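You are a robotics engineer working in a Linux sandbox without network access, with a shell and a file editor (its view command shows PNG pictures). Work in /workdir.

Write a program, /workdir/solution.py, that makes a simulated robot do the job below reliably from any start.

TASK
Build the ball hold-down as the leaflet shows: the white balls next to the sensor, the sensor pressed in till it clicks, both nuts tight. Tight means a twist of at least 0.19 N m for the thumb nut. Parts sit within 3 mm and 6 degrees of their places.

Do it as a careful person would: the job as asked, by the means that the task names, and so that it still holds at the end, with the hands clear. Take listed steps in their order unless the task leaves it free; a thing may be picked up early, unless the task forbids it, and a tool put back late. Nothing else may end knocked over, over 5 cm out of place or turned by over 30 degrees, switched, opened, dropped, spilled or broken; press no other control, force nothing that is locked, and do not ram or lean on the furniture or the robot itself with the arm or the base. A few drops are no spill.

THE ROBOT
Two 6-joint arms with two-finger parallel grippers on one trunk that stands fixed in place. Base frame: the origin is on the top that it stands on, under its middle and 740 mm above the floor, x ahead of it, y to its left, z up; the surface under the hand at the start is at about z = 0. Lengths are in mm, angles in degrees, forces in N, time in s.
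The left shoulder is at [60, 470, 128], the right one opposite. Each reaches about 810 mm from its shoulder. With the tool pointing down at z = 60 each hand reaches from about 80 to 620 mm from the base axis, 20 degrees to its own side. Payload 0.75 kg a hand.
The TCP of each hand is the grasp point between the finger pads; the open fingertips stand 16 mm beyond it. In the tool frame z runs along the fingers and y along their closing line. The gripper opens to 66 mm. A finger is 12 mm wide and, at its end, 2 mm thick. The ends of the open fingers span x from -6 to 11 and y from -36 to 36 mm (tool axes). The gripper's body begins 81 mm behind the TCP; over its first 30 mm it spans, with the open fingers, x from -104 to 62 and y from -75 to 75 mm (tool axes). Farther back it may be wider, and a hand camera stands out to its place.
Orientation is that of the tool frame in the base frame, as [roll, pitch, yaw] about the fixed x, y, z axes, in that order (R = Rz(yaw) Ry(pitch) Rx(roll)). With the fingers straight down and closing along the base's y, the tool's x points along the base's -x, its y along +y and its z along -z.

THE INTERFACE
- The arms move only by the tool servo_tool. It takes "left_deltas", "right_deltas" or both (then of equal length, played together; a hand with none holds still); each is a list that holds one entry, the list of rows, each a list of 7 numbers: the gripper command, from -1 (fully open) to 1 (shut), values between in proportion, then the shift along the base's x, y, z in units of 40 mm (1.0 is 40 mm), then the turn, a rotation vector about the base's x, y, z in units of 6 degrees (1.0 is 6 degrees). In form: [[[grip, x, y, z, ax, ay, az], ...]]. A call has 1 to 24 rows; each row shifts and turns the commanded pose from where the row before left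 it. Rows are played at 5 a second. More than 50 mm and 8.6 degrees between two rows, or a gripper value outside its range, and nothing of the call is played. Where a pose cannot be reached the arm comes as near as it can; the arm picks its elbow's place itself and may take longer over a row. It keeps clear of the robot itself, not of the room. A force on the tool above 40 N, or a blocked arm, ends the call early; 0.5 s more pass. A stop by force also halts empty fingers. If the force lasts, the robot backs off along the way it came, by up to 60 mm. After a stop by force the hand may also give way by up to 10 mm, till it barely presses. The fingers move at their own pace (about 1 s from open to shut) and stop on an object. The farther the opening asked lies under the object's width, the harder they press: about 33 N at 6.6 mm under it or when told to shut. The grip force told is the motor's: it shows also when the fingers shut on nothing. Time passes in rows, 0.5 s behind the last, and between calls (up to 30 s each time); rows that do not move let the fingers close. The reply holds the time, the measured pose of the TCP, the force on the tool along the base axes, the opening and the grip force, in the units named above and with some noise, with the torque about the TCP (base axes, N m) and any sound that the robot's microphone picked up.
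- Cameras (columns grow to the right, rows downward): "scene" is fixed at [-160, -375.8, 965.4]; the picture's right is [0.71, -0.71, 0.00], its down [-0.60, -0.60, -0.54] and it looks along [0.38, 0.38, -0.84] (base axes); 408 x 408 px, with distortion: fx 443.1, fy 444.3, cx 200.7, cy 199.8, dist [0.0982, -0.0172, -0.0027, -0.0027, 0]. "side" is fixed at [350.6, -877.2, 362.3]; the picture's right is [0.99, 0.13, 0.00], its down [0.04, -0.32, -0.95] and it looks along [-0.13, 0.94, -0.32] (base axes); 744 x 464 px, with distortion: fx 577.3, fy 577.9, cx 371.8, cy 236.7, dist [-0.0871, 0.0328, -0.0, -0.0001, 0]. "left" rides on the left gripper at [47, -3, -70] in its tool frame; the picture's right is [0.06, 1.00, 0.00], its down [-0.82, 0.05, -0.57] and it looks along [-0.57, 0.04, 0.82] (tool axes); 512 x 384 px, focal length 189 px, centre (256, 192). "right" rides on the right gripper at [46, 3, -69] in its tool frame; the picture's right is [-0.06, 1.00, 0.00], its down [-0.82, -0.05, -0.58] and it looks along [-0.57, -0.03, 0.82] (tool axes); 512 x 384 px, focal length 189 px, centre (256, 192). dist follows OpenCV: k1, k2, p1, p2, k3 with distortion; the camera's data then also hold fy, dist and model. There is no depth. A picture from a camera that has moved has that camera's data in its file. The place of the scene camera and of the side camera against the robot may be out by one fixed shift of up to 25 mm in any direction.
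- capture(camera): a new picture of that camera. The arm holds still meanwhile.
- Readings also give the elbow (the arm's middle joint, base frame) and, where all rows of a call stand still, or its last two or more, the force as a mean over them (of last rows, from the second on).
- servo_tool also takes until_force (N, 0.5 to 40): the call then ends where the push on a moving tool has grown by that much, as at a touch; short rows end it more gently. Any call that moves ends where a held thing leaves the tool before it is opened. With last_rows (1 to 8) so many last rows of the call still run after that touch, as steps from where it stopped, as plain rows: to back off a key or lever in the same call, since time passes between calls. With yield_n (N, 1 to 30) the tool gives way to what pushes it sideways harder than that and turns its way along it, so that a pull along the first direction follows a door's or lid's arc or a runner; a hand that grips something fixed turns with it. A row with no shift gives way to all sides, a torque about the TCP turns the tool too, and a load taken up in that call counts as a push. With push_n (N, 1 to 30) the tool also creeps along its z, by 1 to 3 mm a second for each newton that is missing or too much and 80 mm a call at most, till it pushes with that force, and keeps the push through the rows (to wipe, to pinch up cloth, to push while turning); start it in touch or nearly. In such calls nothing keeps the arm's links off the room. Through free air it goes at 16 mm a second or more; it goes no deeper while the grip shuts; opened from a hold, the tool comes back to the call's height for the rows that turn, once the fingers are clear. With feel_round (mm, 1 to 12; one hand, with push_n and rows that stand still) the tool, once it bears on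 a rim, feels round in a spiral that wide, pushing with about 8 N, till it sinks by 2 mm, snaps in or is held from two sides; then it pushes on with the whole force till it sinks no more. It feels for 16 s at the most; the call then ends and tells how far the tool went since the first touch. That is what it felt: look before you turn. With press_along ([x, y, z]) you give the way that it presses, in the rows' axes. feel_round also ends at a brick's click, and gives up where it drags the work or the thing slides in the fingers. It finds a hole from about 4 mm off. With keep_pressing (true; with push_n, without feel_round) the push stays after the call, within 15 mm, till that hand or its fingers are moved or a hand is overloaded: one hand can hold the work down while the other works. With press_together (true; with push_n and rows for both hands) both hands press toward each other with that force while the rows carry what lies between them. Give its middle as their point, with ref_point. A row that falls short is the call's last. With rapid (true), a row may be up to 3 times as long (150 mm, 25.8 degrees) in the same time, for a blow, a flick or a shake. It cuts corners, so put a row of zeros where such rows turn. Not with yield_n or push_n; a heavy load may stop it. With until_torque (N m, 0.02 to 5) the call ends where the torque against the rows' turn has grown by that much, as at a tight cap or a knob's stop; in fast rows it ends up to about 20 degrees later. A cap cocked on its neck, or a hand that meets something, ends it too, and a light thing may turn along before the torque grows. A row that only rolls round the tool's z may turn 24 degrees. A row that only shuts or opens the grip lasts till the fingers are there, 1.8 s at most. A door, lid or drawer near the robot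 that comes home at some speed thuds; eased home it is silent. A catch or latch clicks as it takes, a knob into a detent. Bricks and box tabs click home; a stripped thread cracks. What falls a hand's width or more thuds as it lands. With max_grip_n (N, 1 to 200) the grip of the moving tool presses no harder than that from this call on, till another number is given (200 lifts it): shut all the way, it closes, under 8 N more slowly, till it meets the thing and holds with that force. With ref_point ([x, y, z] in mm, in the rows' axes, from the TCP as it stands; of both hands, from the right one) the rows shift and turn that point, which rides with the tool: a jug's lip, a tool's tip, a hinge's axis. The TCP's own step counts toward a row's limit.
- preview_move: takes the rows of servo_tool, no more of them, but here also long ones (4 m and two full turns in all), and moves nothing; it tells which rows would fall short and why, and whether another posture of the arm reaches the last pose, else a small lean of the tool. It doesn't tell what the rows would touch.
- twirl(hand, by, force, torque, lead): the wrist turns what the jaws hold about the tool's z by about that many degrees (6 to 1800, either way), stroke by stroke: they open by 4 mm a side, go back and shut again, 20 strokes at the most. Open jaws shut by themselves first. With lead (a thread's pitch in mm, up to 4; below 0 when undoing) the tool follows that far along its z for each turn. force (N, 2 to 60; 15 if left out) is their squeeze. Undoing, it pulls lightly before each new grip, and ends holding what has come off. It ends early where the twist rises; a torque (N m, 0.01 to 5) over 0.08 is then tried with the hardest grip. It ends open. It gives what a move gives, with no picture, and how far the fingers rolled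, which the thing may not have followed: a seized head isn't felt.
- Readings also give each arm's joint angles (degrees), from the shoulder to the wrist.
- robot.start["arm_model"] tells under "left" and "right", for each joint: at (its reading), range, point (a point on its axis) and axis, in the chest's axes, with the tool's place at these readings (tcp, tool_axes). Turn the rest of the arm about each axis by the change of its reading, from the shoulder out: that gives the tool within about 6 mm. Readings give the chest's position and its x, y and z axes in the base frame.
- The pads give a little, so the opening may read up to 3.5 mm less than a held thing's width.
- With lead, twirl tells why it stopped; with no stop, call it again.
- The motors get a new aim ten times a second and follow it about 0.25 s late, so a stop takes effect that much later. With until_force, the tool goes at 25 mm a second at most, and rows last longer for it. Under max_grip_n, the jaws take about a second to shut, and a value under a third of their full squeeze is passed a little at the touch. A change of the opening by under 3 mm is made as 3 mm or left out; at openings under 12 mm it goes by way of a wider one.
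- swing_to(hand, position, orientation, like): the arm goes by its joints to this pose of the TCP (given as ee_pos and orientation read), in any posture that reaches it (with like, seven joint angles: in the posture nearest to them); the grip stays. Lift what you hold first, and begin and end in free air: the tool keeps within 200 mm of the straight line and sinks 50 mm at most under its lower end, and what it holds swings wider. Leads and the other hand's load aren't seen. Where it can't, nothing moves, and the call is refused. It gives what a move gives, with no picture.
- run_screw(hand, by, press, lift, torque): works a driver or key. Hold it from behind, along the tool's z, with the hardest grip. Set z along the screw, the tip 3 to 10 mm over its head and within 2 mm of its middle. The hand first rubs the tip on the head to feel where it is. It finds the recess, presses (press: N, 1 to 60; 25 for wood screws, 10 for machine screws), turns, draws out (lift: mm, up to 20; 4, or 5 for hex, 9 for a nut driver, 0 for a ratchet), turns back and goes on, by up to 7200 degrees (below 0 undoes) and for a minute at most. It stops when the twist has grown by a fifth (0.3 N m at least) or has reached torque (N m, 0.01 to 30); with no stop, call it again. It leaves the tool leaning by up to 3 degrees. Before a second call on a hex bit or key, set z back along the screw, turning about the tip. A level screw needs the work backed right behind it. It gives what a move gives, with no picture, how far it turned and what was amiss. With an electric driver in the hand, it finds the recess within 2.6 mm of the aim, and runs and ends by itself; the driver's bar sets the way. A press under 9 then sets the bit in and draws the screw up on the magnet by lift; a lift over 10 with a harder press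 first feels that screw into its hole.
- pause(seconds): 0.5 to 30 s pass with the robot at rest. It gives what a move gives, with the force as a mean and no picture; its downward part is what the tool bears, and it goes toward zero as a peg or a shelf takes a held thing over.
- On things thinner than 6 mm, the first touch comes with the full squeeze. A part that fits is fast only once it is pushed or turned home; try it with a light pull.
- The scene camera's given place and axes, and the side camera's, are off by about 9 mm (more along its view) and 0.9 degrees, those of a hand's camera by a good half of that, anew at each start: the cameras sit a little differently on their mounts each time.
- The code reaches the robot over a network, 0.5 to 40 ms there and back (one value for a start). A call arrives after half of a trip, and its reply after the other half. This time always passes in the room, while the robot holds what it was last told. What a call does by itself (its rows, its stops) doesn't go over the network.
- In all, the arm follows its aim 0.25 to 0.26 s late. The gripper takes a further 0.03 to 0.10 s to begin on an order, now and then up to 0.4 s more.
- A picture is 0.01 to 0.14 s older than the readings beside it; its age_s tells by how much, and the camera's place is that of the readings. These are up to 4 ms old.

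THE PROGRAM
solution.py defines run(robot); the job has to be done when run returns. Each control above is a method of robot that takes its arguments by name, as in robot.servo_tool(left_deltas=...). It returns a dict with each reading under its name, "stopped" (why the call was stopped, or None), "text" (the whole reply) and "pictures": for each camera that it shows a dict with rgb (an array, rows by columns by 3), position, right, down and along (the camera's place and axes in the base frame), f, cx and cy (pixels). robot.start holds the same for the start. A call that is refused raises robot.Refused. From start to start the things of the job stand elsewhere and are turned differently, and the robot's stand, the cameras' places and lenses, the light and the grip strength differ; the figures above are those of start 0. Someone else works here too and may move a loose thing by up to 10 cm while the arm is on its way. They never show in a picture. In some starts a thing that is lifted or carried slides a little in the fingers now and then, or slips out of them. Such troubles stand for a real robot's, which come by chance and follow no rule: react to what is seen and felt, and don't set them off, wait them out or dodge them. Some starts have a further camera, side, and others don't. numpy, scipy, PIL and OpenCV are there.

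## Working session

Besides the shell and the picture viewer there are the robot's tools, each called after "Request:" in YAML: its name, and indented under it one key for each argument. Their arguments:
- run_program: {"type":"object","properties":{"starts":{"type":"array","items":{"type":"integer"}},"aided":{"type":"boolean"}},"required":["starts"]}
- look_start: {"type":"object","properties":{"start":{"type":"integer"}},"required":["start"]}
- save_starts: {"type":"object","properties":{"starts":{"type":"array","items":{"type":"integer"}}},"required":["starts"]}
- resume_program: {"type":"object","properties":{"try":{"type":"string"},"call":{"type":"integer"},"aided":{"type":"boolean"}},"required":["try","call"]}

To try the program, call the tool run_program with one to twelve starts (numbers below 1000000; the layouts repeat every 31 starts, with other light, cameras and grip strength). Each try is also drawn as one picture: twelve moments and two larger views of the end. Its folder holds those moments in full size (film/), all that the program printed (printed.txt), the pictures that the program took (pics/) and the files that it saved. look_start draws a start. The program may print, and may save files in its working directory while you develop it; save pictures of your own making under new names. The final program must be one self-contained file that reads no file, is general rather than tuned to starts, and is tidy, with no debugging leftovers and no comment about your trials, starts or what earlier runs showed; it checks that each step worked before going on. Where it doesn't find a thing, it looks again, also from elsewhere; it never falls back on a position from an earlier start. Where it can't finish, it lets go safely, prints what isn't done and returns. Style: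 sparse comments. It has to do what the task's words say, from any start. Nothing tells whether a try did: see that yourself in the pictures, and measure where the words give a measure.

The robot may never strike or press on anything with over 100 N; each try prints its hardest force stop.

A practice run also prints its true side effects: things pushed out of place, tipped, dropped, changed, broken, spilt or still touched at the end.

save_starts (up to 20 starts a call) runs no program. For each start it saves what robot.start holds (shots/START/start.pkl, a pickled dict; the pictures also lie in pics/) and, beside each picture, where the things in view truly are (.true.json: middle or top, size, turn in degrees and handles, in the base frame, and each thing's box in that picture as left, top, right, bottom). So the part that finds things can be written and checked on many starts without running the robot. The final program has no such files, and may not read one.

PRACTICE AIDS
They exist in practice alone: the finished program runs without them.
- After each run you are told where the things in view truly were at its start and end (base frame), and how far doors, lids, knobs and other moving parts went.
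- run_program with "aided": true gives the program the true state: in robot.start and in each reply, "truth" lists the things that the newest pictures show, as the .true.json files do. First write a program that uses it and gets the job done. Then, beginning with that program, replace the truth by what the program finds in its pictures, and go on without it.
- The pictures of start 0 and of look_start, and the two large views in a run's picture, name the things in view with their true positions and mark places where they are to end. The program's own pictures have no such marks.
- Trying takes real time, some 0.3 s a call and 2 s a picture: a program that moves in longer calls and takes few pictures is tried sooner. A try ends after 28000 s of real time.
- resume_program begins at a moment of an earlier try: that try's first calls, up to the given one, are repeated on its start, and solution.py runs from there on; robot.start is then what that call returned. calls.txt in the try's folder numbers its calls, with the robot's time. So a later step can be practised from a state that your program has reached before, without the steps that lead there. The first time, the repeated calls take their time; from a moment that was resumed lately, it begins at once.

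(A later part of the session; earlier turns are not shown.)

```bash
cd /workdir; cat src/x6.py src/dev.py; cat runs/035_start2/log.txt | cut -c1-260 | head -90
```

```text
FIRST_STEP = 6
def yaws():
    T = ROBOT.truth or []
    c = [t['yaw'] for t in T if 'carrier' in t['name']]
    n = min([t for t in T if 'nut' in t['name']], key=lambda t: norm(np.array(t['centre']) - BUSY[0].pose()[0]))
    return '%d/%s z%d' % (n['yaw'], c and int(c[0]), n['centre'][2])
BUSY = [None]
def screw_down(self, place):
    global NUT_SEAT
    NUT_SEAT = np.array([0., 0., 13.])
    nut = Thing("nut", self.room.carrier.world(place), np.eye(3))
    sweeps = {arm: self.sweep(arm, at(nut.p, PLATE_TOP + SEATED_NUT)) for arm in self.arms}
    arm = BUSY[0] = max(self.arms, key=lambda arm: np.ptp(sweeps[arm]) - norm(nut.p - arm.shoulder) / 300)
    first, last = sweeps[arm]
    arm.opening = NUT_OPENING
    self.travel(arm, self.above(arm, nut.p + 24 * UP, first))
    carrier = self.room.follow_carrier(arm.capture())
    nut.p = carrier.world(place) if carrier else nut.p
    def st(tag): 
        p, R = arm.pose(); log(tag, 'q6 %.1f T %.2f w %.1f' % (arm.q[5] / DEG, arm.twist, arm.width), (nut.p - p) @ R, arm.force, yaws(), 'STOP' if arm.reply['stopped'] else '')
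    def steps(n, d=4):
        for i in range(n): arm.roll(arm.meant[5] + d * DEG, holding=True); st(' step')
    seated = False
    for k in range(10):
        nut = self.grasp_nut(arm, nut); st('grasp z %.1f' % nut.p[2])
        while arm.meant[5] < last - DEG and not seated:
            free = arm.roll(min(last, arm.meant[5] + (152 if nut.p[2] > 53.6 else 50) * DEG), 8., holding=True, until_torque=.07); st(' run')
            if not free or arm.twist > .12:
                steps(3); seated = arm.twist > .11
        arm.grip(NUT_OPENING)
        arm.roll(first)
        if seated: break
    def regrasp(x=2.5, roll=-60):
        global NUT_SEAT
        nonlocal nut
        arm.grip(NUT_OPENING); arm.roll(roll * DEG)
        NUT_SEAT = np.array([0., 0., 13.])
        view = arm.capture(); self.room.follow_carrier(view); nut, fit = fit_standing(view, nut, (12, 8, 5, 3, 2, 1.5), 2.5)
        R = arm.fk(self.above(arm, nut.p, arm.meant[5]))[1]; seat = np.array([x, 0, 12.])
        arm.reach(nut.p - R @ seat, R, 1.7, 12.); arm.aim(seat, nut.p); arm.grip(0.); st('regrasp')
    def raw(deg, **o):
        rows = [[1., 0, 0, 0, *(arm.pose()[1][:, 2] * d / 6)] for d in deg]
        arm.note(ROBOT.servo_tool(**{arm.name + '_deltas': [rows]}, **o)); arm.command = arm.command + np.eye(6)[5] * sum(deg) * DEG; arm.meant = arm.meant + np.eye(6)[5] * sum(deg) * DEG
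    regrasp(); steps(16, 3)
    regrasp(roll=-53); arm.roll(arm.meant[5] + 44 * DEG, 22., holding=True); st('fast')
    regrasp(roll=-47)
    for i in range(4): raw([14, -10, 0]); st('wiggle')
    regrasp(roll=-40)
    try: raw([25, 25, 0], rapid=True); st('rapid')
    except ROBOT.Refused as e: log('refused', e)
    regrasp(roll=-36)
    for i in range(3):
        arm.opening = 29.; arm.send([arm.q] * 2); arm.opening = 0.
        raw([4, 4, 4, 4]); st('shut on the move'); arm.grip(NUT_OPENING); arm.roll(arm.meant[5] - 9 * DEG)
    regrasp(roll=-30); steps(8, -3)
    arm.grip(NUT_OPENING); self.lift(arm, HOVER)
Job.screw_down = screw_down

# ================================================================ dev harness
import pickle as _pk, time as _time, traceback as _tb
np.set_printoptions(suppress=True, linewidth=200, precision=1)
def _pack(r):
    r = dict(r); r.pop('text', None) if len(r.get('text', '')) < 0 else None
    r['pictures'] = {k: {**p, 'rgb': cv2.imencode('.png', p['rgb'])[1]} for k, p in (r.get('pictures') or {}).items()}
    return r
class Proxy:
    def __init__(s, robot):
        global mark; mark = s.mark
        s._r = robot; s.start = robot.start; s.Refused = robot.Refused; s.log = [('start', {}, _pack(robot.start))]; s.n = globals().get("CALL0", 0); s.truth = robot.start.get('truth')
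    def __getattr__(s, name):
        if name.startswith('_'): raise AttributeError(name)
        def call(**k):
            r = getattr(s._r, name)(**k); s.n += 1; s.log.append((name, k, _pack(r)))
            if r.get('truth'): s.truth = r['truth']
            return r
        return call
    def mark(s, tag, **k): s.log.append(('mark', dict(tag=tag, n=s.n, **k), {}))
    def save(s): _pk.dump(s.log, open('log.pkl', 'wb'))
def dump_state(b):
    th = lambda t: dict(vars(t)); fr = lambda f: (f.origin, f.yaw)
    return _pk.loads(_pk.dumps(dict(arms=[{k: v for k, v in vars(a).items() if k not in ('robot', 'reply')} for a in b.arms], busy=b.busy and b.busy.name, held=b.held and th(b.held),
        leaflet=fr(b.room.leaflet), carrier=fr(b.room.carrier), tray=b.room.tray and fr(b.room.tray), brown=b.room.brown, things=[th(t) for t in b.room.things], fitted=[th(t) for t in b.room.fitted])))
def load_state(robot, s):
    b = Job.__new__(Job); b.arms = []; b.room = Room()
    for d in s['arms']:
        a = Arm.__new__(Arm); vars(a).update(d); a.robot = robot; b.arms.append(a)
    b.busy = {a.name: a for a in b.arms}.get(s['busy']); b.held = s['held'] and Thing(**s['held'])
    b.room.leaflet = Frame(*s['leaflet']); b.room.carrier = Frame(*s['carrier']); b.room.tray = Frame(*s['tray']) if 'brown' in s and s['tray'] else None; b.room.brown = s.get('brown', b.room.brown)
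    b.room.things = [Thing(**t) for t in s['things']]; b.room.fitted = [Thing(**t) for t in s['fitted']]
    return b
def short(r): return {k: (np.round(v, 2).tolist() if not isinstance(v, (str, type(None))) else v) for k, v in r.items() if k not in ('pictures', 'truth', 'text') and not any(w in k for w in ('joint', 'elbow', 'chest', 'ee_pos', 'orient'))}
def said(r): return ' | '.join(l for l in r['text'].split('\n') if not l.startswith(('left_', 'right_', 'chest', 'clock')))[:400]
def tr(robot, *names): print('  truth', [(t['name'], t['centre'], t['yaw'], t['tilt']) for t in robot.truth or [] if any(n in t['name'] for n in names)])
def log(*a): print(' ', ROBOT.n, *a, file=open('log.txt', 'a'))
def truths(name): return ' '.join('[%d %d %d y%d t%d]' % (*t['centre'], t['yaw'], t['tilt']) for t in ROBOT.truth or [] if name in t['name'])
_run = run
def run(robot):
    global ROBOT, Job
    ROBOT = Proxy(robot)
    if 'STATE' in globals():
        job = load_state(ROBOT, STATE); job.sensor_clicked = True; rest = job.steps()[FIRST_STEP:]; job.steps = lambda: rest; Job = lambda robot: job
    try: _run(ROBOT)
    except Exception: _tb.print_exc()
    finally: ROBOT.save()
  286 down cover [-1.1  0.7  3. ] [-0.6  0.4 -4.4] [ -0.5   0.3 -10.4] [ -0.4   0.1 -15.3] [  0.8  -0.2 -20.6]
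  289 the cover [279 19 31 y87 t0]
  305 down nut [0.4 0.1 4.4] [-0.3  0.2 -2.4] [-1.8  0.2 -6.3] [ -2.    0.4 -10.9]
  325 down nut [-2.4 -0.1  3.7] [ 2.2  0.5 -4.2] [  4.4   1.  -11.1]
  328 the nuts [279 19 31 y87 t0]
  341 grasp z 58.3 q6 -149.8 T 0.00 w 25.2 [ 0.3  0.2 13.7] [-0.1  1.6  0.1] -62/87 z58 
  342  run q6 2.1 T 0.08 w 25.2 [-1.4 -0.5 13.4] [-2.4  3.3  0.1] 146/87 z58 
  343  run q6 149.9 T 0.07 w 25.2 [-0.6  0.9 12.7] [-0.9  0.   0.8] -1/87 z57 
  348 grasp z 58.0 q6 -149.6 T -0.00 w 24.8 [-0.3  0.1 13.4] [0.1 0.1 0. ] -1/87 z57 
  349  run q6 1.9 T 0.06 w 24.8 [-2.5 -0.7 13.3] [-0.8  3.  -0.5] -152/87 z57 
  350  run q6 149.3 T 0.10 w 24.8 [ 0.5  1.1 12.8] [ 0.  -0.8 -0.4] 60/88 z56 
  356 grasp z 56.7 q6 -150.1 T -0.02 w 24.8 [ 0.2  0.1 14.5] [-0.8  0.7  0.1] 60/88 z56 
  357  run q6 1.8 T 0.03 w 24.8 [-1.2 -0.4 14.1] [-1.4  1.5  0.8] -92/88 z56 
  358  run q6 149.4 T 0.05 w 24.8 [-0.2  0.7 14. ] [ 0.   0.6 -0.2] 120/88 z56 
  367 grasp z 55.8 q6 -150.3 T -0.04 w 24.8 [ 0.6 -0.2 11.7] [ 0.3 -0.6  0.1] 120/88 z56 
  368  run q6 1.3 T 0.05 w 24.8 [-0.6 -0.  11.3] [-0.9  0.4  0.2] -30/88 z55 
  369  run q6 149.4 T 0.07 w 24.8 [ 1.2  0.3 11.1] [-0.6  0.3  0.1] -178/88 z55 
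  374 grasp z 55.1 q6 -149.8 T -0.06 w 24.8 [-0.2 -0.1 12.9] [0.2 0.7 0.2] -178/88 z55 
  375  run q6 1.6 T 0.07 w 24.8 [-2.2 -0.8 12.4] [-1.1  3.5  1.4] 31/88 z54 
  376  run q6 149.3 T 0.07 w 24.8 [ 0.5  0.5 12. ] [-0.7  0.3 -0.8] -116/88 z54 
  382 grasp z 54.2 q6 -149.8 T 0.01 w 25.2 [ 0.6 -0.  13.6] [ 0.6  0.5 -0.3] -117/88 z54 
  383  run q6 1.9 T 0.05 w 24.8 [-1.3 -0.4 13.2] [-0.3  1.9  0.3] 92/88 z53 
  384  run q6 149.3 T 0.03 w 24.8 [ 0.7  0.7 13.1] [-1.6  1.  -0.4] -56/89 z53 
  390 grasp z 53.6 q6 -150.3 T -0.00 w 24.8 [-0.6 -0.1 14.1] [-1.3  1.5 -0.2] -56/89 z53 
  391  run q6 1.4 T 0.04 w 24.8 [-2.3 -0.9 13.8] [-1.7  4.8  0.1] 154/88 z53 
  392  run q6 149.4 T 0.04 w 24.8 [-1.   0.8 13.7] [-0.4  0.7  0.6] 6/89 z52 
  397 grasp z 54.9 q6 -150.0 T 0.01 w 24.8 [-0.1 -0.5 12.2] [0.2 0.8 0.2] 6/89 z52 
  398  run q6 -58.9 T -0.18 w 24.8 [-1.6 -1.4 12. ] [ 0.3 -0.3  1. ] -77/89 z52 STOP
  399  step q6 -56.8 T 0.31 w 24.8 [-1.7 -1.4 12. ] [ 0.1 -0.7 -0.5] -77/89 z52 
  400  step q6 -52.4 T 0.24 w 24.8 [-2.1 -1.4 12. ] [-0.2 -0.6 -0.9] -79/89 z52 
  401  step q6 -48.6 T 0.27 w 24.8 [-3.  -1.3 12. ] [-0.8  1.7  5.7] -79/89 z52 
  409 regrasp q6 -60.3 T -0.00 w 24.8 [ 3.9  0.2 13.1] [-0.9  2.5  1.6] -79/88 z52 
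  410  step q6 -58.7 T 0.28 w 24.8 [ 3.9  0.  13.1] [-1.   0.5  0.2] -79/88 z52 
  411  step q6 -55.4 T 0.28 w 24.8 [ 4.  -0.1 13.1] [0.2 1.7 1.2] -80/88 z52 
  412  step q6 -52.6 T 0.30 w 24.8 [ 4.1 -0.2 13.1] [-1.   1.1  0.6] -81/88 z52 
  413  step q6 -49.5 T 0.24 w 25.2 [ 4.3 -0.2 13.1] [-0.3  0.3 -0.3] -81/88 z52 
  414  step q6 -46.5 T 0.28 w 25.2 [ 4.4 -0.3 13. ] [-0.1 -0.1  2.5] -82/88 z52 
  415  step q6 -43.7 T 0.22 w 25.2 [ 4.4 -0.4 13.1] [-0.2  0.1  0.2] -82/88 z52 
  416  step q6 -40.2 T 0.17 w 25.2 [ 4.3 -0.5 13.2] [-1.2 -0.3 -0.3] -82/88 z52 
  417  step q6 -37.7 T 0.17 w 24.8 [ 4.1 -0.5 13.2] [-0.3  0.1 -1.4] -82/88 z52 
  418  step q6 -34.4 T 0.18 w 24.8 [ 4.2 -0.7 13.3] [-0.8 -0.7  0.4] -82/88 z52 
  419  step q6 -31.6 T 0.22 w 24.8 [ 3.9 -0.8 13.3] [-0.8 -1.2  0.5] -82/88 z52 
  420  step q6 -28.7 T 0.23 w 24.8 [ 3.9 -0.9 13.4] [-1.5 -0.4 -0.6] -82/88 z52 
  421  step q6 -25.5 T 0.21 w 24.5 [ 4.  -1.1 13.5] [-0.6  0.1 -0.9] -83/88 z52 
  422  step q6 -22.7 T 0.20 w 24.8 [ 3.8 -1.2 13.5] [-1.1  0.6 -0.2] -83/88 z52 
  423  step q6 -19.4 T 0.19 w 24.8 [ 3.7 -1.2 13.5] [-1.6  0.6  0.4] -83/88 z52 
  424  step q6 -16.5 T 0.15 w 24.8 [ 3.6 -1.3 13.5] [ 0.3 -0.7 -0.4] -83/88 z52 
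  425  step q6 -13.5 T 0.18 w 24.8 [ 3.4 -1.2 13.4] [-0.1  0.6  0. ] -83/88 z52 
  431 regrasp q6 -52.8 T 0.07 w 24.8 [ 2.9 -0.6 11.4] [ 2.1 -2.9 -0.2] -83/88 z52 
  432 fast q6 -10.2 T 0.27 w 24.8 [ 0.9 -1.1 11.5] [-1.6  1.  -0.4] -83/88 z52 
  440 regrasp q6 -47.0 T -0.02 w 25.2 [ 3.2 -0.3 10.5] [ 0.2 -0.8  1.1] -83/88 z52 
  441 wiggle q6 -42.1 T -0.21 w 25.2 [ 3.2 -0.4 10.7] [0.3 0.5 0.3] -83/88 z52 
  442 wiggle q6 -38.0 T -0.26 w 24.8 [ 2.8 -0.5 10.8] [-0.3  0.4  0.2] -82/88 z52 
  443 wiggle q6 -34.1 T -0.20 w 24.8 [ 4.3 -0.7 10.4] [0.6 0.1 0.3] -82/88 z52 
  444 wiggle q6 -30.2 T -0.15 w 24.8 [ 4.6 -0.8 10.4] [ 0.9 -1.6 -0.9] -82/88 z52 
  450 regrasp q6 -39.6 T -0.04 w 24.8 [ 3.1 -0.3 13.5] [-0.1 -0.2 -0.1] -82/88 z52 
  451 rapid q6 9.6 T 0.14 w 24.8 [ 4.8 -1.7 12.7] [ 0.8 -3.9  1.6] -82/88 z52 
  458 regrasp q6 -36.2 T -0.05 w 24.8 [ 2.4 -0.4 13. ] [0.9 0.5 1.2] -82/88 z52 
  460 shut on the move q6 -21.5 T 0.26 w 24.8 [ 4.2 -0.4 13.3] [ 1.5 -2.2  0.6] -82/88 z52 
  464 shut on the move q6 -14.5 T 0.21 w 24.8 [ 3.6 -0.6 13.5] [ 1.4 -0.5  0.2] -82/88 z52 
  468 shut on the move q6 -7.6 T 0.26 w 24.8 [ 5.1 -0.9 13.5] [-0.5 -3.1  1. ] -83/88 z52 
  477 regrasp q6 -30.4 T -0.02 w 24.8 [ 3.  -0.2 11.9] [ 0.7 -1.1  0. ] -83/88 z52 
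  478  step q6 -32.6 T -0.28 w 24.8 [ 3.1 -0.1 11.8] [ 0.6 -0.7  1.4] -82/88 z52 
  479  step q6 -35.5 T -0.26 w 24.8 [ 2.7 -0.1 11.9] [ 0.3 -0.4  0.3] -82/88 z52 
  480  step q6 -38.6 T -0.24 w 24.8 [ 2.5  0.  11.9] [1.7 0.9 0.6] -79/88 z52 
  481  step q6 -41.9 T -0.22 w 24.8 [ 0.5  0.1 12.1] [-0.6  0.9 -0.5] -77/89 z52 
  482  step q6 -44.8 T -0.23 w 24.8 [ 0.4  0.  12.2] [-2.2  1.1 -0.3] -74/89 z52 
  483  step q6 -48.3 T -0.13 w 24.8 [ 0.4  0.  12.2] [-0.2  1.3 -0.4] -71/89 z52 
  484  step q6 -50.8 T -0.15 w 24.8 [ 0.3  0.1 12.2] [-0.2  2.5  0.8] -68/89 z52 
  485  step q6 -53.8 T -0.16 w 24.8 [ 0.3 -0.  12.1] [-0.7  1.8  0.6] -65/89 z52 
  494 grasp z 56.8 q6 -150.5 T -0.01 w 25.2 [-0.4  0.5 12.8] [0.7 0.7 4. ] 50/89 z58 
  495  run q6 -58.3 T -0.02 w 25.2 [-0.2 -0.8 12.6] [ 0.1  0.8 -0.4] -42/89 z58 STOP
  496  step q6 -55.1 T 0.07 w 25.2 [-0.2 -0.9 12.6] [-1.  -0.2  0.1] -46/89 z58 
  497  step q6 -51.2 T 0.03 w 25.2 [-0.4 -0.9 12.6] [ 0.  -1.4 -1.3] -50/89 z58 
  498  step q6 -47.1 T 0.01 w 25.2 [-0.4 -1.  12.6] [-0.2  1.  -0.1] -54/89 z58 
  499  run q6 104.8 T 0.03 w 25.2 [-1.6  0.6 12.2] [ 0.1  0.5 -1.8] 154/89 z57 
  500  run q6 149.1 T 0.07 w 25.2 [-0.9  1.  12.1] [ 1.1  1.3 -1.6] 110/89 z57 
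  505 grasp z 56.0 q6 -150.0 T -0.03 w 24.5 [ 0.1  0.3 13.1] [ 0.4 -0.6  0.8] 110/89 z57 
  506  run q6 1.2 T 0.03 w 24.5 [-1.1 -0.8 12.4] [0.3 0.  0.3] -41/89 z57 
  507  run q6 148.9 T 0.08 w 24.5 [-0.8  0.7 12.1] [0.6 0.  0.3] 171/89 z56 
  515 grasp z 55.1 q6 -150.2 T 0.00 w 24.8 [ 0.3  0.2 13.3] [ 0.5  0.6 -1.1] 171/89 z56 
  516  run q6 1.3 T 0.01 w 24.8 [-0.7 -0.7 12.9] [-0.4  1.1 -0.1] 20/89 z56 
  517  run q6 149.2 T 0.04 w 24.8 [ 0.1  1.6 12.5] [ 1.3 -0.9 -1. ] -128/89 z56 
  526 grasp z 54.5 q6 -150.0 T -0.01 w 25.2 [-1.1  0.2 13.4] [ 0.8  1.8 -0.7] -127/89 z56 
  527  run q6 1.5 T 0.07 w 25.2 [-2.  -0.6 13. ] [-1.5 -0.9  0.1] 82/89 z55 
  528  run q6 149.2 T 0.02 w 25.2 [-1.5  1.  12.7] [ 1.2  2.5 -0.1] -66/89 z55 
  537 grasp z 53.6 q6 -149.9 T 0.04 w 24.8 [ 0.2  0.5 14. ] [1.2 3.2 0.6] -65/89 z55 
  538  run q6 -118.0 T -0.03 w 24.8 [ 0.6 -0.1 14. ] [ 0.2 -0.2 -0.6] -97/88 z55 STOP
  539  step q6 -115.3 T 0.07 w 24.8 [ 0.6 -0.1 13.9] [ 0.3 -0.8  0. ] -99/88 z55 
  540  step q6 -111.0 T 0.05 w 24.8 [ 0.6 -0.2 14. ] [-0.1  0.1  0.5] -104/88 z55 
```

```bash
cd /workdir; cat runs/035_start2/log.txt | cut -c1-200 | sed -n 91,200p; cat src/m2_view.py
```

```text
  541  step q6 -107.4 T 0.05 w 24.8 [ 0.6 -0.3 13.9] [ 0.3 -1.5  1.6] -108/88 z55 
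  542  run q6 44.7 T -0.00 w 24.8 [-1.8 -0.4 13.5] [-1.4 -0.8  1.5] 100/88 z54 
  543  run q6 148.9 T 0.04 w 24.5 [-0.4  1.3 13.3] [ 0.2  0.6 -0.6] -4/88 z54 
  549 grasp z 52.7 q6 -150.5 T -0.02 w 24.5 [ 0.1  0.8 14.4] [-0.6 -2.  -0.6] -4/88 z54 
  550  run q6 -101.2 T -0.01 w 24.5 [ 0.5  0.3 14.3] [-0.9 -1.4  0.9] -53/88 z54 
  551  run q6 -51.2 T 0.06 w 24.5 [ 0.4 -0.4 14.2] [-1.3 -2.  -0.6] -103/88 z54 
  552  run q6 -1.3 T 0.03 w 24.5 [-0.1 -0.8 13.9] [-2.2 -2.2  2.3] -153/88 z53 
  553  run q6 48.9 T 0.06 w 24.5 [-0.8 -0.7 13.9] [-0.7 -1.1 -0.3] 157/88 z53 
  554  run q6 98.8 T 0.01 w 24.5 [-0.9  0.4 13.8] [ 0.5 -0.5 -0.1] 107/88 z53 
  555  run q6 148.9 T 0.02 w 24.5 [-0.3  1.  13.7] [0.2 0.  0.1] 57/88 z53 
  566 grasp z 51.7 q6 -150.2 T 0.00 w 25.2 [ 1.1 -0.1 12. ] [-0.6  0.  -0.4] 58/88 z53 
  567  run q6 -101.1 T 0.04 w 25.2 [ 1.  -0.6 11.9] [ 0.2  0.1 -0.2] 9/88 z53 
  568  run q6 -50.7 T 0.03 w 25.2 [ 0.4 -0.9 11.9] [-0.1  0.5 -0.4] -42/88 z53 
  569  run q6 -0.7 T 0.05 w 25.2 [-0.4 -0.6 11.7] [ 0.6  0.5 -0.1] -92/88 z53 
  570  run q6 49.4 T 0.02 w 25.2 [-0.6  0.2 11.6] [ 0.   0.4 -0.2] -142/88 z52 
  571  run q6 99.2 T 0.02 w 24.8 [-0.   1.  11.5] [ 0.6 -0.1  0. ] 169/88 z52 
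  572  run q6 149.5 T 0.03 w 24.8 [ 0.9  1.  11.4] [-0.6 -0.1  0.6] 119/88 z52 
  577 grasp z 50.9 q6 -149.6 T 0.05 w 24.8 [-0.6  0.3 13.2] [-0.9 -1.8 -0.4] 118/88 z52 
  578  run q6 -100.3 T 0.02 w 24.8 [-0.1 -0.4 12.7] [-1.   0.4  0.2] 69/88 z52 
  579  run q6 -74.2 T -0.15 w 24.8 [-0.3 -0.7 12.6] [ 0.5 -0.2  0.2] 43/88 z52 STOP
  580  step q6 -71.6 T 0.18 w 24.8 [-0.4 -0.8 12.6] [ 1.2 -0.1 -0.1] 40/88 z52 
  581  step q6 -67.8 T 0.21 w 24.8 [-0.4 -0.8 12.6] [ 0.2  0.6 -0.2] 37/88 z52 
  582  step q6 -63.9 T 0.19 w 24.8 [-0.3 -0.8 12.6] [0.7 0.5 0.6] 37/88 z52 
  590 regrasp q6 -60.0 T 0.01 w 24.5 [ 2.6 -0.1 10.9] [2.8 2.8 0.1] 36/88 z52 
  591  step q6 -57.6 T 0.19 w 24.8 [ 2.3 -0.1 10.9] [ 0.1 -0.1  0.1] 36/88 z52 
  592  step q6 -54.7 T 0.20 w 24.8 [ 2.  -0.1 10.8] [-0.4  0.3  0.1] 36/88 z52 
  593  step q6 -52.1 T 0.24 w 24.8 [ 1.9 -0.2 10.8] [0.9 0.9 0.3] 35/88 z52 
  594  step q6 -49.0 T 0.28 w 24.8 [ 1.8 -0.4 10.9] [1.6 0.6 0.5] 33/88 z52 
  595  step q6 -46.0 T 0.30 w 24.8 [ 1.7 -0.6 10.9] [ 1.   0.1 -0.1] 32/88 z52 
  596  step q6 -42.9 T 0.25 w 25.2 [ 1.6 -0.7 10.9] [ 0.5  0.1 -0.8] 32/88 z52 
  597  step q6 -39.6 T 0.22 w 25.2 [ 1.8 -0.8 11. ] [-0.2  0.  -0.4] 32/88 z52 
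  598  step q6 -36.9 T 0.10 w 25.2 [ 1.7 -1.  11. ] [ 0.   0.6 -0.1] 31/88 z52 
  599  step q6 -33.4 T 0.15 w 25.2 [ 1.7 -1.4 11.2] [ 0.7 -0.7 -0.1] 31/88 z52 
  600  step q6 -30.6 T 0.14 w 24.8 [ 1.8 -1.4 11.2] [-0.2 -1.2  0.9] 31/88 z52 
  601  step q6 -27.6 T 0.16 w 24.8 [ 1.6 -1.4 11.2] [0.5 0.1 0. ] 31/88 z52 
  602  step q6 -24.4 T 0.15 w 24.8 [ 2.  -1.4 11.3] [0.4 0.2 0.5] 31/88 z52 
  603  step q6 -21.9 T 0.26 w 24.8 [ 1.6 -1.5 11.3] [0.9 0.  1. ] 31/88 z52 
  604  step q6 -18.9 T 0.22 w 24.5 [ 2.2 -1.4 11.3] [2.4 0.7 1.7] 30/88 z52 
  605  step q6 -15.7 T 0.19 w 24.8 [ 1.6 -1.4 11.3] [1.1 0.3 0.1] 30/88 z52 
  606  step q6 -13.1 T 0.20 w 24.8 [ 2.  -1.5 11.3] [0.4 1.3 0.2] 30/88 z52 
  613 regrasp q6 -53.0 T -0.05 w 24.8 [ 2.5 -0.  12.2] [-0.5 -0.9 -0.5] 30/88 z52 
  614 fast q6 -9.7 T 0.17 w 24.8 [ 3.3 -0.2 12.2] [2.  0.7 0.3] 30/88 z52 
  624 regrasp q6 -46.9 T 0.04 w 24.8 [ 3.4  0.5 13.3] [ 0.4 -0.2  0.1] 30/88 z52 
  625 wiggle q6 -42.0 T -0.15 w 25.2 [ 4.   0.3 13.3] [0.8 0.3 0.1] 30/88 z52 
  626 wiggle q6 -38.2 T -0.22 w 25.2 [ 5.7  0.2 12.8] [0.  1.  0.6] 30/88 z52 
  627 wiggle q6 -34.0 T -0.20 w 24.8 [ 5.7  0.2 12.5] [1.1 4.  0.5] 34/88 z52 
  628 wiggle q6 -29.8 T -0.14 w 24.8 [ 5.   0.3 12.8] [ 1.8  2.5 -0.3] 37/88 z52 
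  636 regrasp q6 -40.0 T -0.02 w 25.2 [ 2.6  0.  11.8] [2.2 1.8 1. ] 37/88 z52 
  637 rapid q6 11.9 T 0.18 w 25.2 [ 3.4 -0.  10.9] [ 2.5  2.4 -0.5] 26/88 z52 
  644 regrasp q6 -35.9 T 0.03 w 25.2 [ 1.8 -0.2 12.2] [ 1.   1.9 -0.3] 26/87 z52 
  646 shut on the move q6 -20.5 T 0.18 w 24.8 [ 2.2 -0.5 10.8] [1.4 2.4 1. ] 26/87 z52 
  650 shut on the move q6 -13.9 T 0.25 w 24.8 [ 3.4 -0.6 10.9] [2.6 3.2 0.3] 25/87 z52 
  654 shut on the move q6 -6.6 T 0.16 w 24.8 [ 2.3 -0.6 11.2] [ 1.1  3.4 -0.6] 25/87 z52 
  663 regrasp q6 -30.2 T -0.00 w 25.2 [ 2.3  0.4 12.5] [2.7 2.5 0.4] 25/87 z52 
  664  step q6 -33.0 T -0.19 w 25.2 [ 2.2  0.5 12.6] [ 0.5  0.6 -0.7] 25/87 z52 
  665  step q6 -36.3 T -0.01 w 25.2 [ 1.8  0.2 12.6] [-0.3  1.2 -0.6] 25/87 z52 
  666  step q6 -39.0 T -0.09 w 24.8 [ 1.1  0.2 12.6] [ 0.2 -0.8 -0.1] 25/87 z52 
  667  step q6 -42.7 T -0.13 w 24.8 [ 0.5  0.2 12.6] [ 0.6 -0.7  0.1] 26/87 z52 
  668  step q6 -45.4 T -0.20 w 24.8 [ 0.2  0.3 12.7] [-0.7 -1.   0.8] 26/87 z52 
  669  step q6 -49.0 T -0.25 w 24.8 [-0.5  0.2 13. ] [-0.7 -1.9  0.1] 26/87 z52 
  670  step q6 -51.9 T -0.24 w 24.8 [-0.8  0.3 13. ] [-1.  -1.5  0.7] 26/87 z52 
  671  step q6 -55.4 T -0.20 w 24.8 [-1.5  0.1 13.1] [-0.1 -1.2 -1.2] 26/87 z52 
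  673 tightening the nuts [273 19 31 y87 t0]

# ---------------------------------------------------------------- pictures

FINGER_SHAPE = np.array([[-3, -.5, 17], [10, -.5, 17], [-3, 3.5, 17], [10, 3.5, 17],
                         [-18, 1, -66], [20, 1, -52], [-18, 56, -66], [20, 46, -52]], float)
PIXELS = lattice(np.arange(4, 512, 6), np.arange(4, 384, 6))


@dataclass
class Frame:
    """A place and a yaw on the table."""
    origin: np.ndarray
    yaw: float = 0.

    def world(self, local):
        return self.origin + np.asarray(local, float) @ turn(2, self.yaw).T

    def local(self, world):
        return (world - self.origin) @ turn(2, self.yaw)

    def moved(self, x):
        return Frame(self.origin + [x[0], x[1], 0], self.yaw + x[2])

    def facing(self, yaw):
        return Frame(self.origin, yaw + wrap(2 * (self.yaw - yaw)) / 2)


class View:
    """A picture from a hand's camera, placed by its arm's calibration.

    Against the table's grey, light is the brightness, red the excess of red over blue, warm that as a share.
    """

    def __init__(self, picture, arm, reading):
        self.rgb = np.ascontiguousarray(picture["rgb"])
        self.f = picture["f"]
        self.centre = np.array([picture["cx"], picture["cy"]]) - .5
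        self.arm, self.reading, self.width = arm, reading, arm.width
        self.place()
        spots = PIXELS[self.open_at(PIXELS) & (self.ray(PIXELS)[:, 2] < -.6)].astype(int)
        colours = self.rgb[spots[:, 1], spots[:, 0]] + 1.
        tint = np.log(colours[:, 0] / colours[:, 2])
        greys = colours[abs(tint - np.median(tint)) < .2]
        red, green, blue = cv2.split((self.rgb / np.percentile(greys, 45, axis=0)).astype(np.float32))
        self.light = .3 * red + .59 * green + .11 * blue
        self.red = red - blue
        self.warm = self.red / (red + blue + .15)

    def place(self):
        self.tool = p, R = self.arm.fk(self.reading + self.arm.offset)
        self.C, self.R = p + R @ self.arm.mount[0], R @ self.arm.mount[1]
        hidden = np.zeros(self.rgb.shape[:2], np.uint8)
        for side in (-1, 1):
            finger = (FINGER_SHAPE + [0, self.width / 2, 0]) * [1, side, 1]
            outline = self.project(p + finger @ R.T)
            cv2.fillConvexPoly(hidden, cv2.convexHull(outline[np.isfinite(outline[:, 0])].astype(np.int32)), 1)
            u = int(np.clip(outline[0, 0] + 110 * side, 0, hidden.shape[1]))
            hidden[195:, slice(0, u) if side < 0 else slice(u, None)] = 1
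        self.free = cv2.dilate(hidden, np.ones((7, 7), np.uint8)) == 0

    def project(self, X, camera=None):
        C, R = camera or (self.C, self.R)
        q = (X - C) @ R
        return np.where(q[..., 2:] > 10, self.centre + self.f * q[..., :2] / np.maximum(q[..., 2:], 10), np.nan)

    def ray(self, uv):
        uv = np.asarray(uv, float)
        d = np.concatenate([(uv - self.centre) / self.f, np.ones(uv.shape[:-1] + (1,))], -1) @ self.R.T
        return d / norm(d)[..., None]

    def ground(self, uv, z):
        d = self.ray(uv)
        return self.C + d * (z - self.C[2]) / np.minimum(d[..., 2:], -1e-3)

    def open_at(self, uv):
        u, v = np.moveaxis(np.rint(np.nan_to_num(uv, nan=-1).clip(-1, 9999)).astype(int), -1, 0)
        rows, columns = self.free.shape
        inside = (u > 1) & (v > 1) & (u < columns - 2) & (v < rows - 2)
        return inside & self.free[np.clip(v, 0, rows - 1), np.clip(u, 0, columns - 1)]

    def sees(self, X):
        return self.open_at(self.project(X))

    def slant(self, X):
        return norm(X[..., :2] - self.C[:2]) / (self.C[2] - X[..., 2])

    def read(self, image, X):
        return sample(image, np.nan_to_num(self.project(X)))

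    def chart(self, image, X):
        """The picture laid on a grid of points, and which of these are in sight."""
        uv = np.nan_to_num(self.project(X), nan=-9).clip(-9, 9999).astype(np.float32)
        return cv2.remap(image, uv[..., 0], uv[..., 1], cv2.INTER_LINEAR), self.open_at(uv)


def grid(x, y, z, step):
    xs, ys = np.arange(*x, step), np.arange(*y, step)
    return lattice(xs, ys, [z]).reshape(len(xs), len(ys), 3)


def sample(image, uv, order=1):
    return map_coordinates(image, [uv[..., 1], uv[..., 0]], order=order, mode="nearest", prefilter=False)


def blur(image, sigma):
    return cv2.GaussianBlur(image, (0, 0), sigma)


def find_edges(image, uv, normals, span):
    """How far along each normal the image falls most steeply, and by how much."""
    s = np.arange(-span - 1, span + 1.01, .25)
    values = sample(image, uv[:, None] + s[:, None] * normals[:, None], 3)
    fall = values[:, :-4] - values[:, 4:]
    rows, best = np.arange(len(uv)), fall.argmax(1)
    k = np.clip(best, 1, fall.shape[1] - 2)
    a, b, c = fall[rows, k - 1], fall[rows, k], fall[rows, k + 1]
    return s[k + 2] + .25 * np.clip(.5 * (a - c) / (a - 2 * b + c - 1e-9), -1, 1), np.where(best == k, b, 0)


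def hull_walk(uv):
    """Evenly spaced places round the hull of some points: two corners, the share of each, the normal."""
    valid = np.flatnonzero(np.isfinite(uv[:, 0]))
    if len(valid) < 3:
        return np.zeros(0, int), np.zeros(0, int), np.zeros((0, 1)), np.zeros((0, 2))
    first = valid[cv2.convexHull(uv[valid].astype(np.float32), returnPoints=False)[:, 0]]
    second = np.roll(first, -1)
    sides = uv[second] - uv[first]
    lengths = norm(sides) + 1e-9
    ends = np.cumsum(lengths)
    marks = np.arange(.5, ends[-1], min(2.5, ends[-1] / 24 + 1e-3))
    k = np.searchsorted(ends, marks)
    normals = sides[k, ::-1] * [1, -1] / lengths[k, None]
    return first[k], second[k], 1 - ((ends[k] - marks) / lengths[k])[:, None], normals


@dataclass
class Fit:
    x: np.ndarray
    spread: np.ndarray
    matched: np.ndarray
    seen: np.ndarray
    total: np.ndarray

    @property
    def support(self):
        return self.matched.sum() / max(self.seen.sum(), 1)

    @property
    def exposure(self):
        return self.seen.sum() / max(self.total.sum(), 1)


def fit_outlines(view, shape, features, prior, spans, usable=None):
    """Fits convex outlines to edges. shape(x) gives each outline's points in the picture, and
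    features for each an image that is higher inside it and the least fall that counts as an edge."""
    prior = np.array(prior, float)
    x = np.zeros(len(prior))
    for span in spans:
        outlines = shape(x)
        nudged = [shape(x + 1e-3 * step) for step in np.diag(prior)]
        gaps, slopes, strong, owner, total = [], [], [], [], []
        for i, (corners, (image, least)) in enumerate(zip(outlines, features)):
            a, b, t, n = hull_walk(corners)
            uv = corners[a] * (1 - t) + corners[b] * t
            keep = view.open_at(uv) & (True if usable is None else usable(uv))
            total.append(len(uv))
            a, b, t, n, uv = a[keep], b[keep], t[keep], n[keep], uv[keep]
            gap, fall = find_edges(image, uv, n, span)
            gaps.append(gap)
            strong.append(fall > least)
            owner.append(np.full(len(uv), i))
            slopes.append(np.array([((o[i][a] * (1 - t) + o[i][b] * t - uv) * n).sum(1) for o in nudged]).T * 1e3)
        gaps, strong, owner = np.concatenate(gaps), np.concatenate(strong), np.concatenate(owner)
        J, step = np.nan_to_num(np.vstack(slopes)), np.zeros(len(x))
        for scale in np.geomspace(span, max(.3, span / 6), 6):
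            w = strong / (1 + ((gaps - J @ step) / scale) ** 2) / max(.3, span / 6) ** 2
            information = J.T * w @ J + np.eye(len(x))
            step = np.linalg.solve(information, J.T @ (w * gaps) - x / prior)
        x = x + step * prior
    matched = strong & (abs(gaps - J @ step) < .8)
    return Fit(x, np.linalg.inv(information) * np.outer(prior, prior), np.bincount(owner, matched, len(total)),
               np.bincount(owner, minlength=len(total)), np.array(total))


def best_match(chart, X, pattern, yaws):
    """The score and frame with which a pattern of weights lies best on a chart."""
    best = 0., None
    for yaw in yaws:
        score = cv2.filter2D(chart, -1, pattern(yaw), borderType=cv2.BORDER_CONSTANT)
        cell = np.unravel_index(score.argmax(), score.shape)
        if score[cell] > best[0]:
            best = score[cell], Frame(X[cell].copy(), yaw)
    return best


def weights(parts):
    size = int(round(np.sqrt(len(parts[0][0]))))
    return sum(mask * weight / mask.sum() for mask, weight in parts).reshape(size, size).astype(np.float32)


def rectangle(half_length, half_width, z=0.):
    t = np.linspace(-1, 1, 9)
    return np.vstack([lattice(t * half_length, [-half_width, half_width], [z]),
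                      lattice([-half_length, half_length], t[1:-1] * half_width, [z])])


# ---------------------------------------------------------------- the carrier, the leaflet and the tray

PLATE_TOP, STUD_TOP = 26., 61.
HOLES = lattice([-54, 0, 54], [-27, 27], [0])
STUDS = lattice([-94, 94], [0], [0])
SOCKET = np.array([128., 0., 0.])
PLATE = [rectangle(106, 53)] + [hole + ring(16.1, 0, 48) for hole in HOLES]
BRACKET = np.vstack([lattice([107, 141.5], [-16.6, 16.6], [-13, 0]), lattice([144.4], [-13.6, 13.6], [-13, 0])])
CHART_STEP = 4


@lru_cache(maxsize=None)
def plate_pattern(yaw):
    reach = np.arange(-132, 133, CHART_STEP)
    X = lattice(reach, reach, [0]) @ turn(2, yaw)
    beyond = np.maximum(abs(X[:, 0]) - 106, abs(X[:, 1]) - 53)
    hole = norm(X[:, None] - HOLES).min(1)
    return weights([((beyond < -2) & (hole > 21), 1.), ((hole < 16) & (hole > 11), -.4),
                    ((beyond > 2) & (beyond < 12), -.6)])


def spot_plate(view):
    """Searches a picture for the carrier. Gives a score and a rough frame, either way round."""
    X = grid((-20, 600), (-420, 420), PLATE_TOP, CHART_STEP)
    light, seen = view.chart(blur(view.light, 1), X)
    seen &= view.slant(X) < 1.6
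    return best_match(np.clip(np.log(light + .05), -.1, .35) * seen, X, plate_pattern, np.arange(0, 180, 4) * DEG)


def plate_sighting(view, carrier):
    """The camera's pose against the empty carrier, with the weight that it deserves."""
    C, R = carrier.local(view.C), turn(2, -carrier.yaw) @ view.R

    def camera(x):
        axes = R @ exp_rot(x[3:])
        return axes @ R.T @ C + x[:3], axes

    fit = fit_outlines(view, lambda x: [view.project(part, camera(x)) for part in PLATE],
                       [(view.light, .06)] + [(-view.light, .06)] * 6, [20] * 3 + [.1] * 3, (7, 4, 2.5, 1.5))
    if fit.support < .7 or fit.exposure < .35 or fit.matched[1:].sum() < 60:
        return None
    spread = fit.spread + np.diag([.35] * 3 + [.002] * 3) ** 2
    return view, *camera(fit.x), np.linalg.cholesky(np.linalg.inv(spread))


def toward_bracket(carrier, views):
    """The carrier's frame, turned so that its x points to the black bracket."""
    patch = lattice([114, 120, 136, 142], [-13, 13], [0])
    shades = []
    for frame in (carrier, carrier.moved([0, 0, np.pi])):
        seen = [np.median(v.read(v.light, frame.world(patch))) for v in views if v.sees(frame.world(patch)).all()]
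        shades.append(np.median(seen) if seen else .65)
    return carrier.moved([0, 0, np.pi * (shades[1] < shades[0])])


def calibrate(arms, sightings, carrier):
    """Fits the joints' offsets, the cameras' mounts and the carrier's place. Also gives each sighting's misfit."""
    prior = np.r_[np.tile([1.2 * DEG] + [.6 * DEG] * 2 + [2 * DEG] * 3 + [5] * 3 + [.4 * DEG] * 3, len(arms)), 50, 50, .2]
    C, R, weight = (np.array([s[i] for s in sightings]) for i in (1, 2, 3))
    readings = np.array([s[0].reading for s in sightings])

    def misfit(x):
        x = x * prior
        frame, error = carrier.moved(x[-3:]), np.zeros((len(sightings), 6))
        for arm, y in zip(arms, x[:-3].reshape(-1, 12)):
            own = np.array([s[0].arm is arm for s in sightings])
            if own.any():
                p, T = arm.fk(readings[own] + y[:6])
                axes = turn(2, -frame.yaw) @ T @ arm.drawn_mount[1] @ exp_rot(y[9:])
                place = frame.local(p + T @ (arm.drawn_mount[0] + y[6:9]))
                error[own] = np.c_[place - np.einsum("nij,nj->ni", axes @ flip(R[own]), C[own]),
                                   log_rot(flip(R[own]) @ axes)]
        return np.einsum("nij,ni->nj", weight, error)

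    x = least_squares(lambda x: np.r_[misfit(x).ravel(), x], np.zeros(len(prior))).x
    x = least_squares(lambda x: np.r_[misfit(x).ravel(), x], x, loss="soft_l1", f_scale=1.5, max_nfev=15).x
    return (x * prior)[:-3].reshape(-1, 12), carrier.moved((x * prior)[-3:]), np.sqrt((misfit(x) ** 2).mean(1))


def leaflet_pattern(yaw):
    reach = np.arange(-264, 265, CHART_STEP)
    x, y, _ = (lattice(reach, reach, [0]) @ turn(2, yaw)).T
    y = abs(y)
    return weights([((x > 0) & (x < 24) & (y < 210), 1.), ((x < 0) & (x > -24) & (y < 210), -.85),
                    ((x > 0) & (x < 24) & (y > 215) & (y < 260), -.15)])


def spot_leaflet(views, carrier):
    """The middle and yaw of the leaflet's foot."""
    X = grid((330, 720), (-440, 440), 0, CHART_STEP)
    white, count = np.zeros(X.shape[:2], np.float32), np.zeros(X.shape[:2], np.float32)
    aside = (abs(carrier.local(X)[..., :2]) > [125, 72]).any(-1)
    for view in views:
        light, seen = view.chart(view.light, X)
        seen &= aside & (view.slant(X) < 2.2)
        white += seen * np.clip((light - 1.25) / .2, -1, 1)
        count += seen
    return best_match(white / np.maximum(count, 1), X, leaflet_pattern, np.arange(-24, 25, 2) * DEG)[1]



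TRAY, TRAY_TOP = np.array([75., 50.]), 12.


@lru_cache(maxsize=None)
def tray_pattern(yaw):
    reach = np.arange(-108, 109, CHART_STEP)
    beyond = (abs(lattice(reach, reach, [0]) @ turn(2, yaw))[:, :2] - TRAY).max(1)
    return weights([(beyond < 0, .5), ((beyond < 0) & (beyond > -12), .5), ((beyond > 0) & (beyond < 12), -.5)])
```

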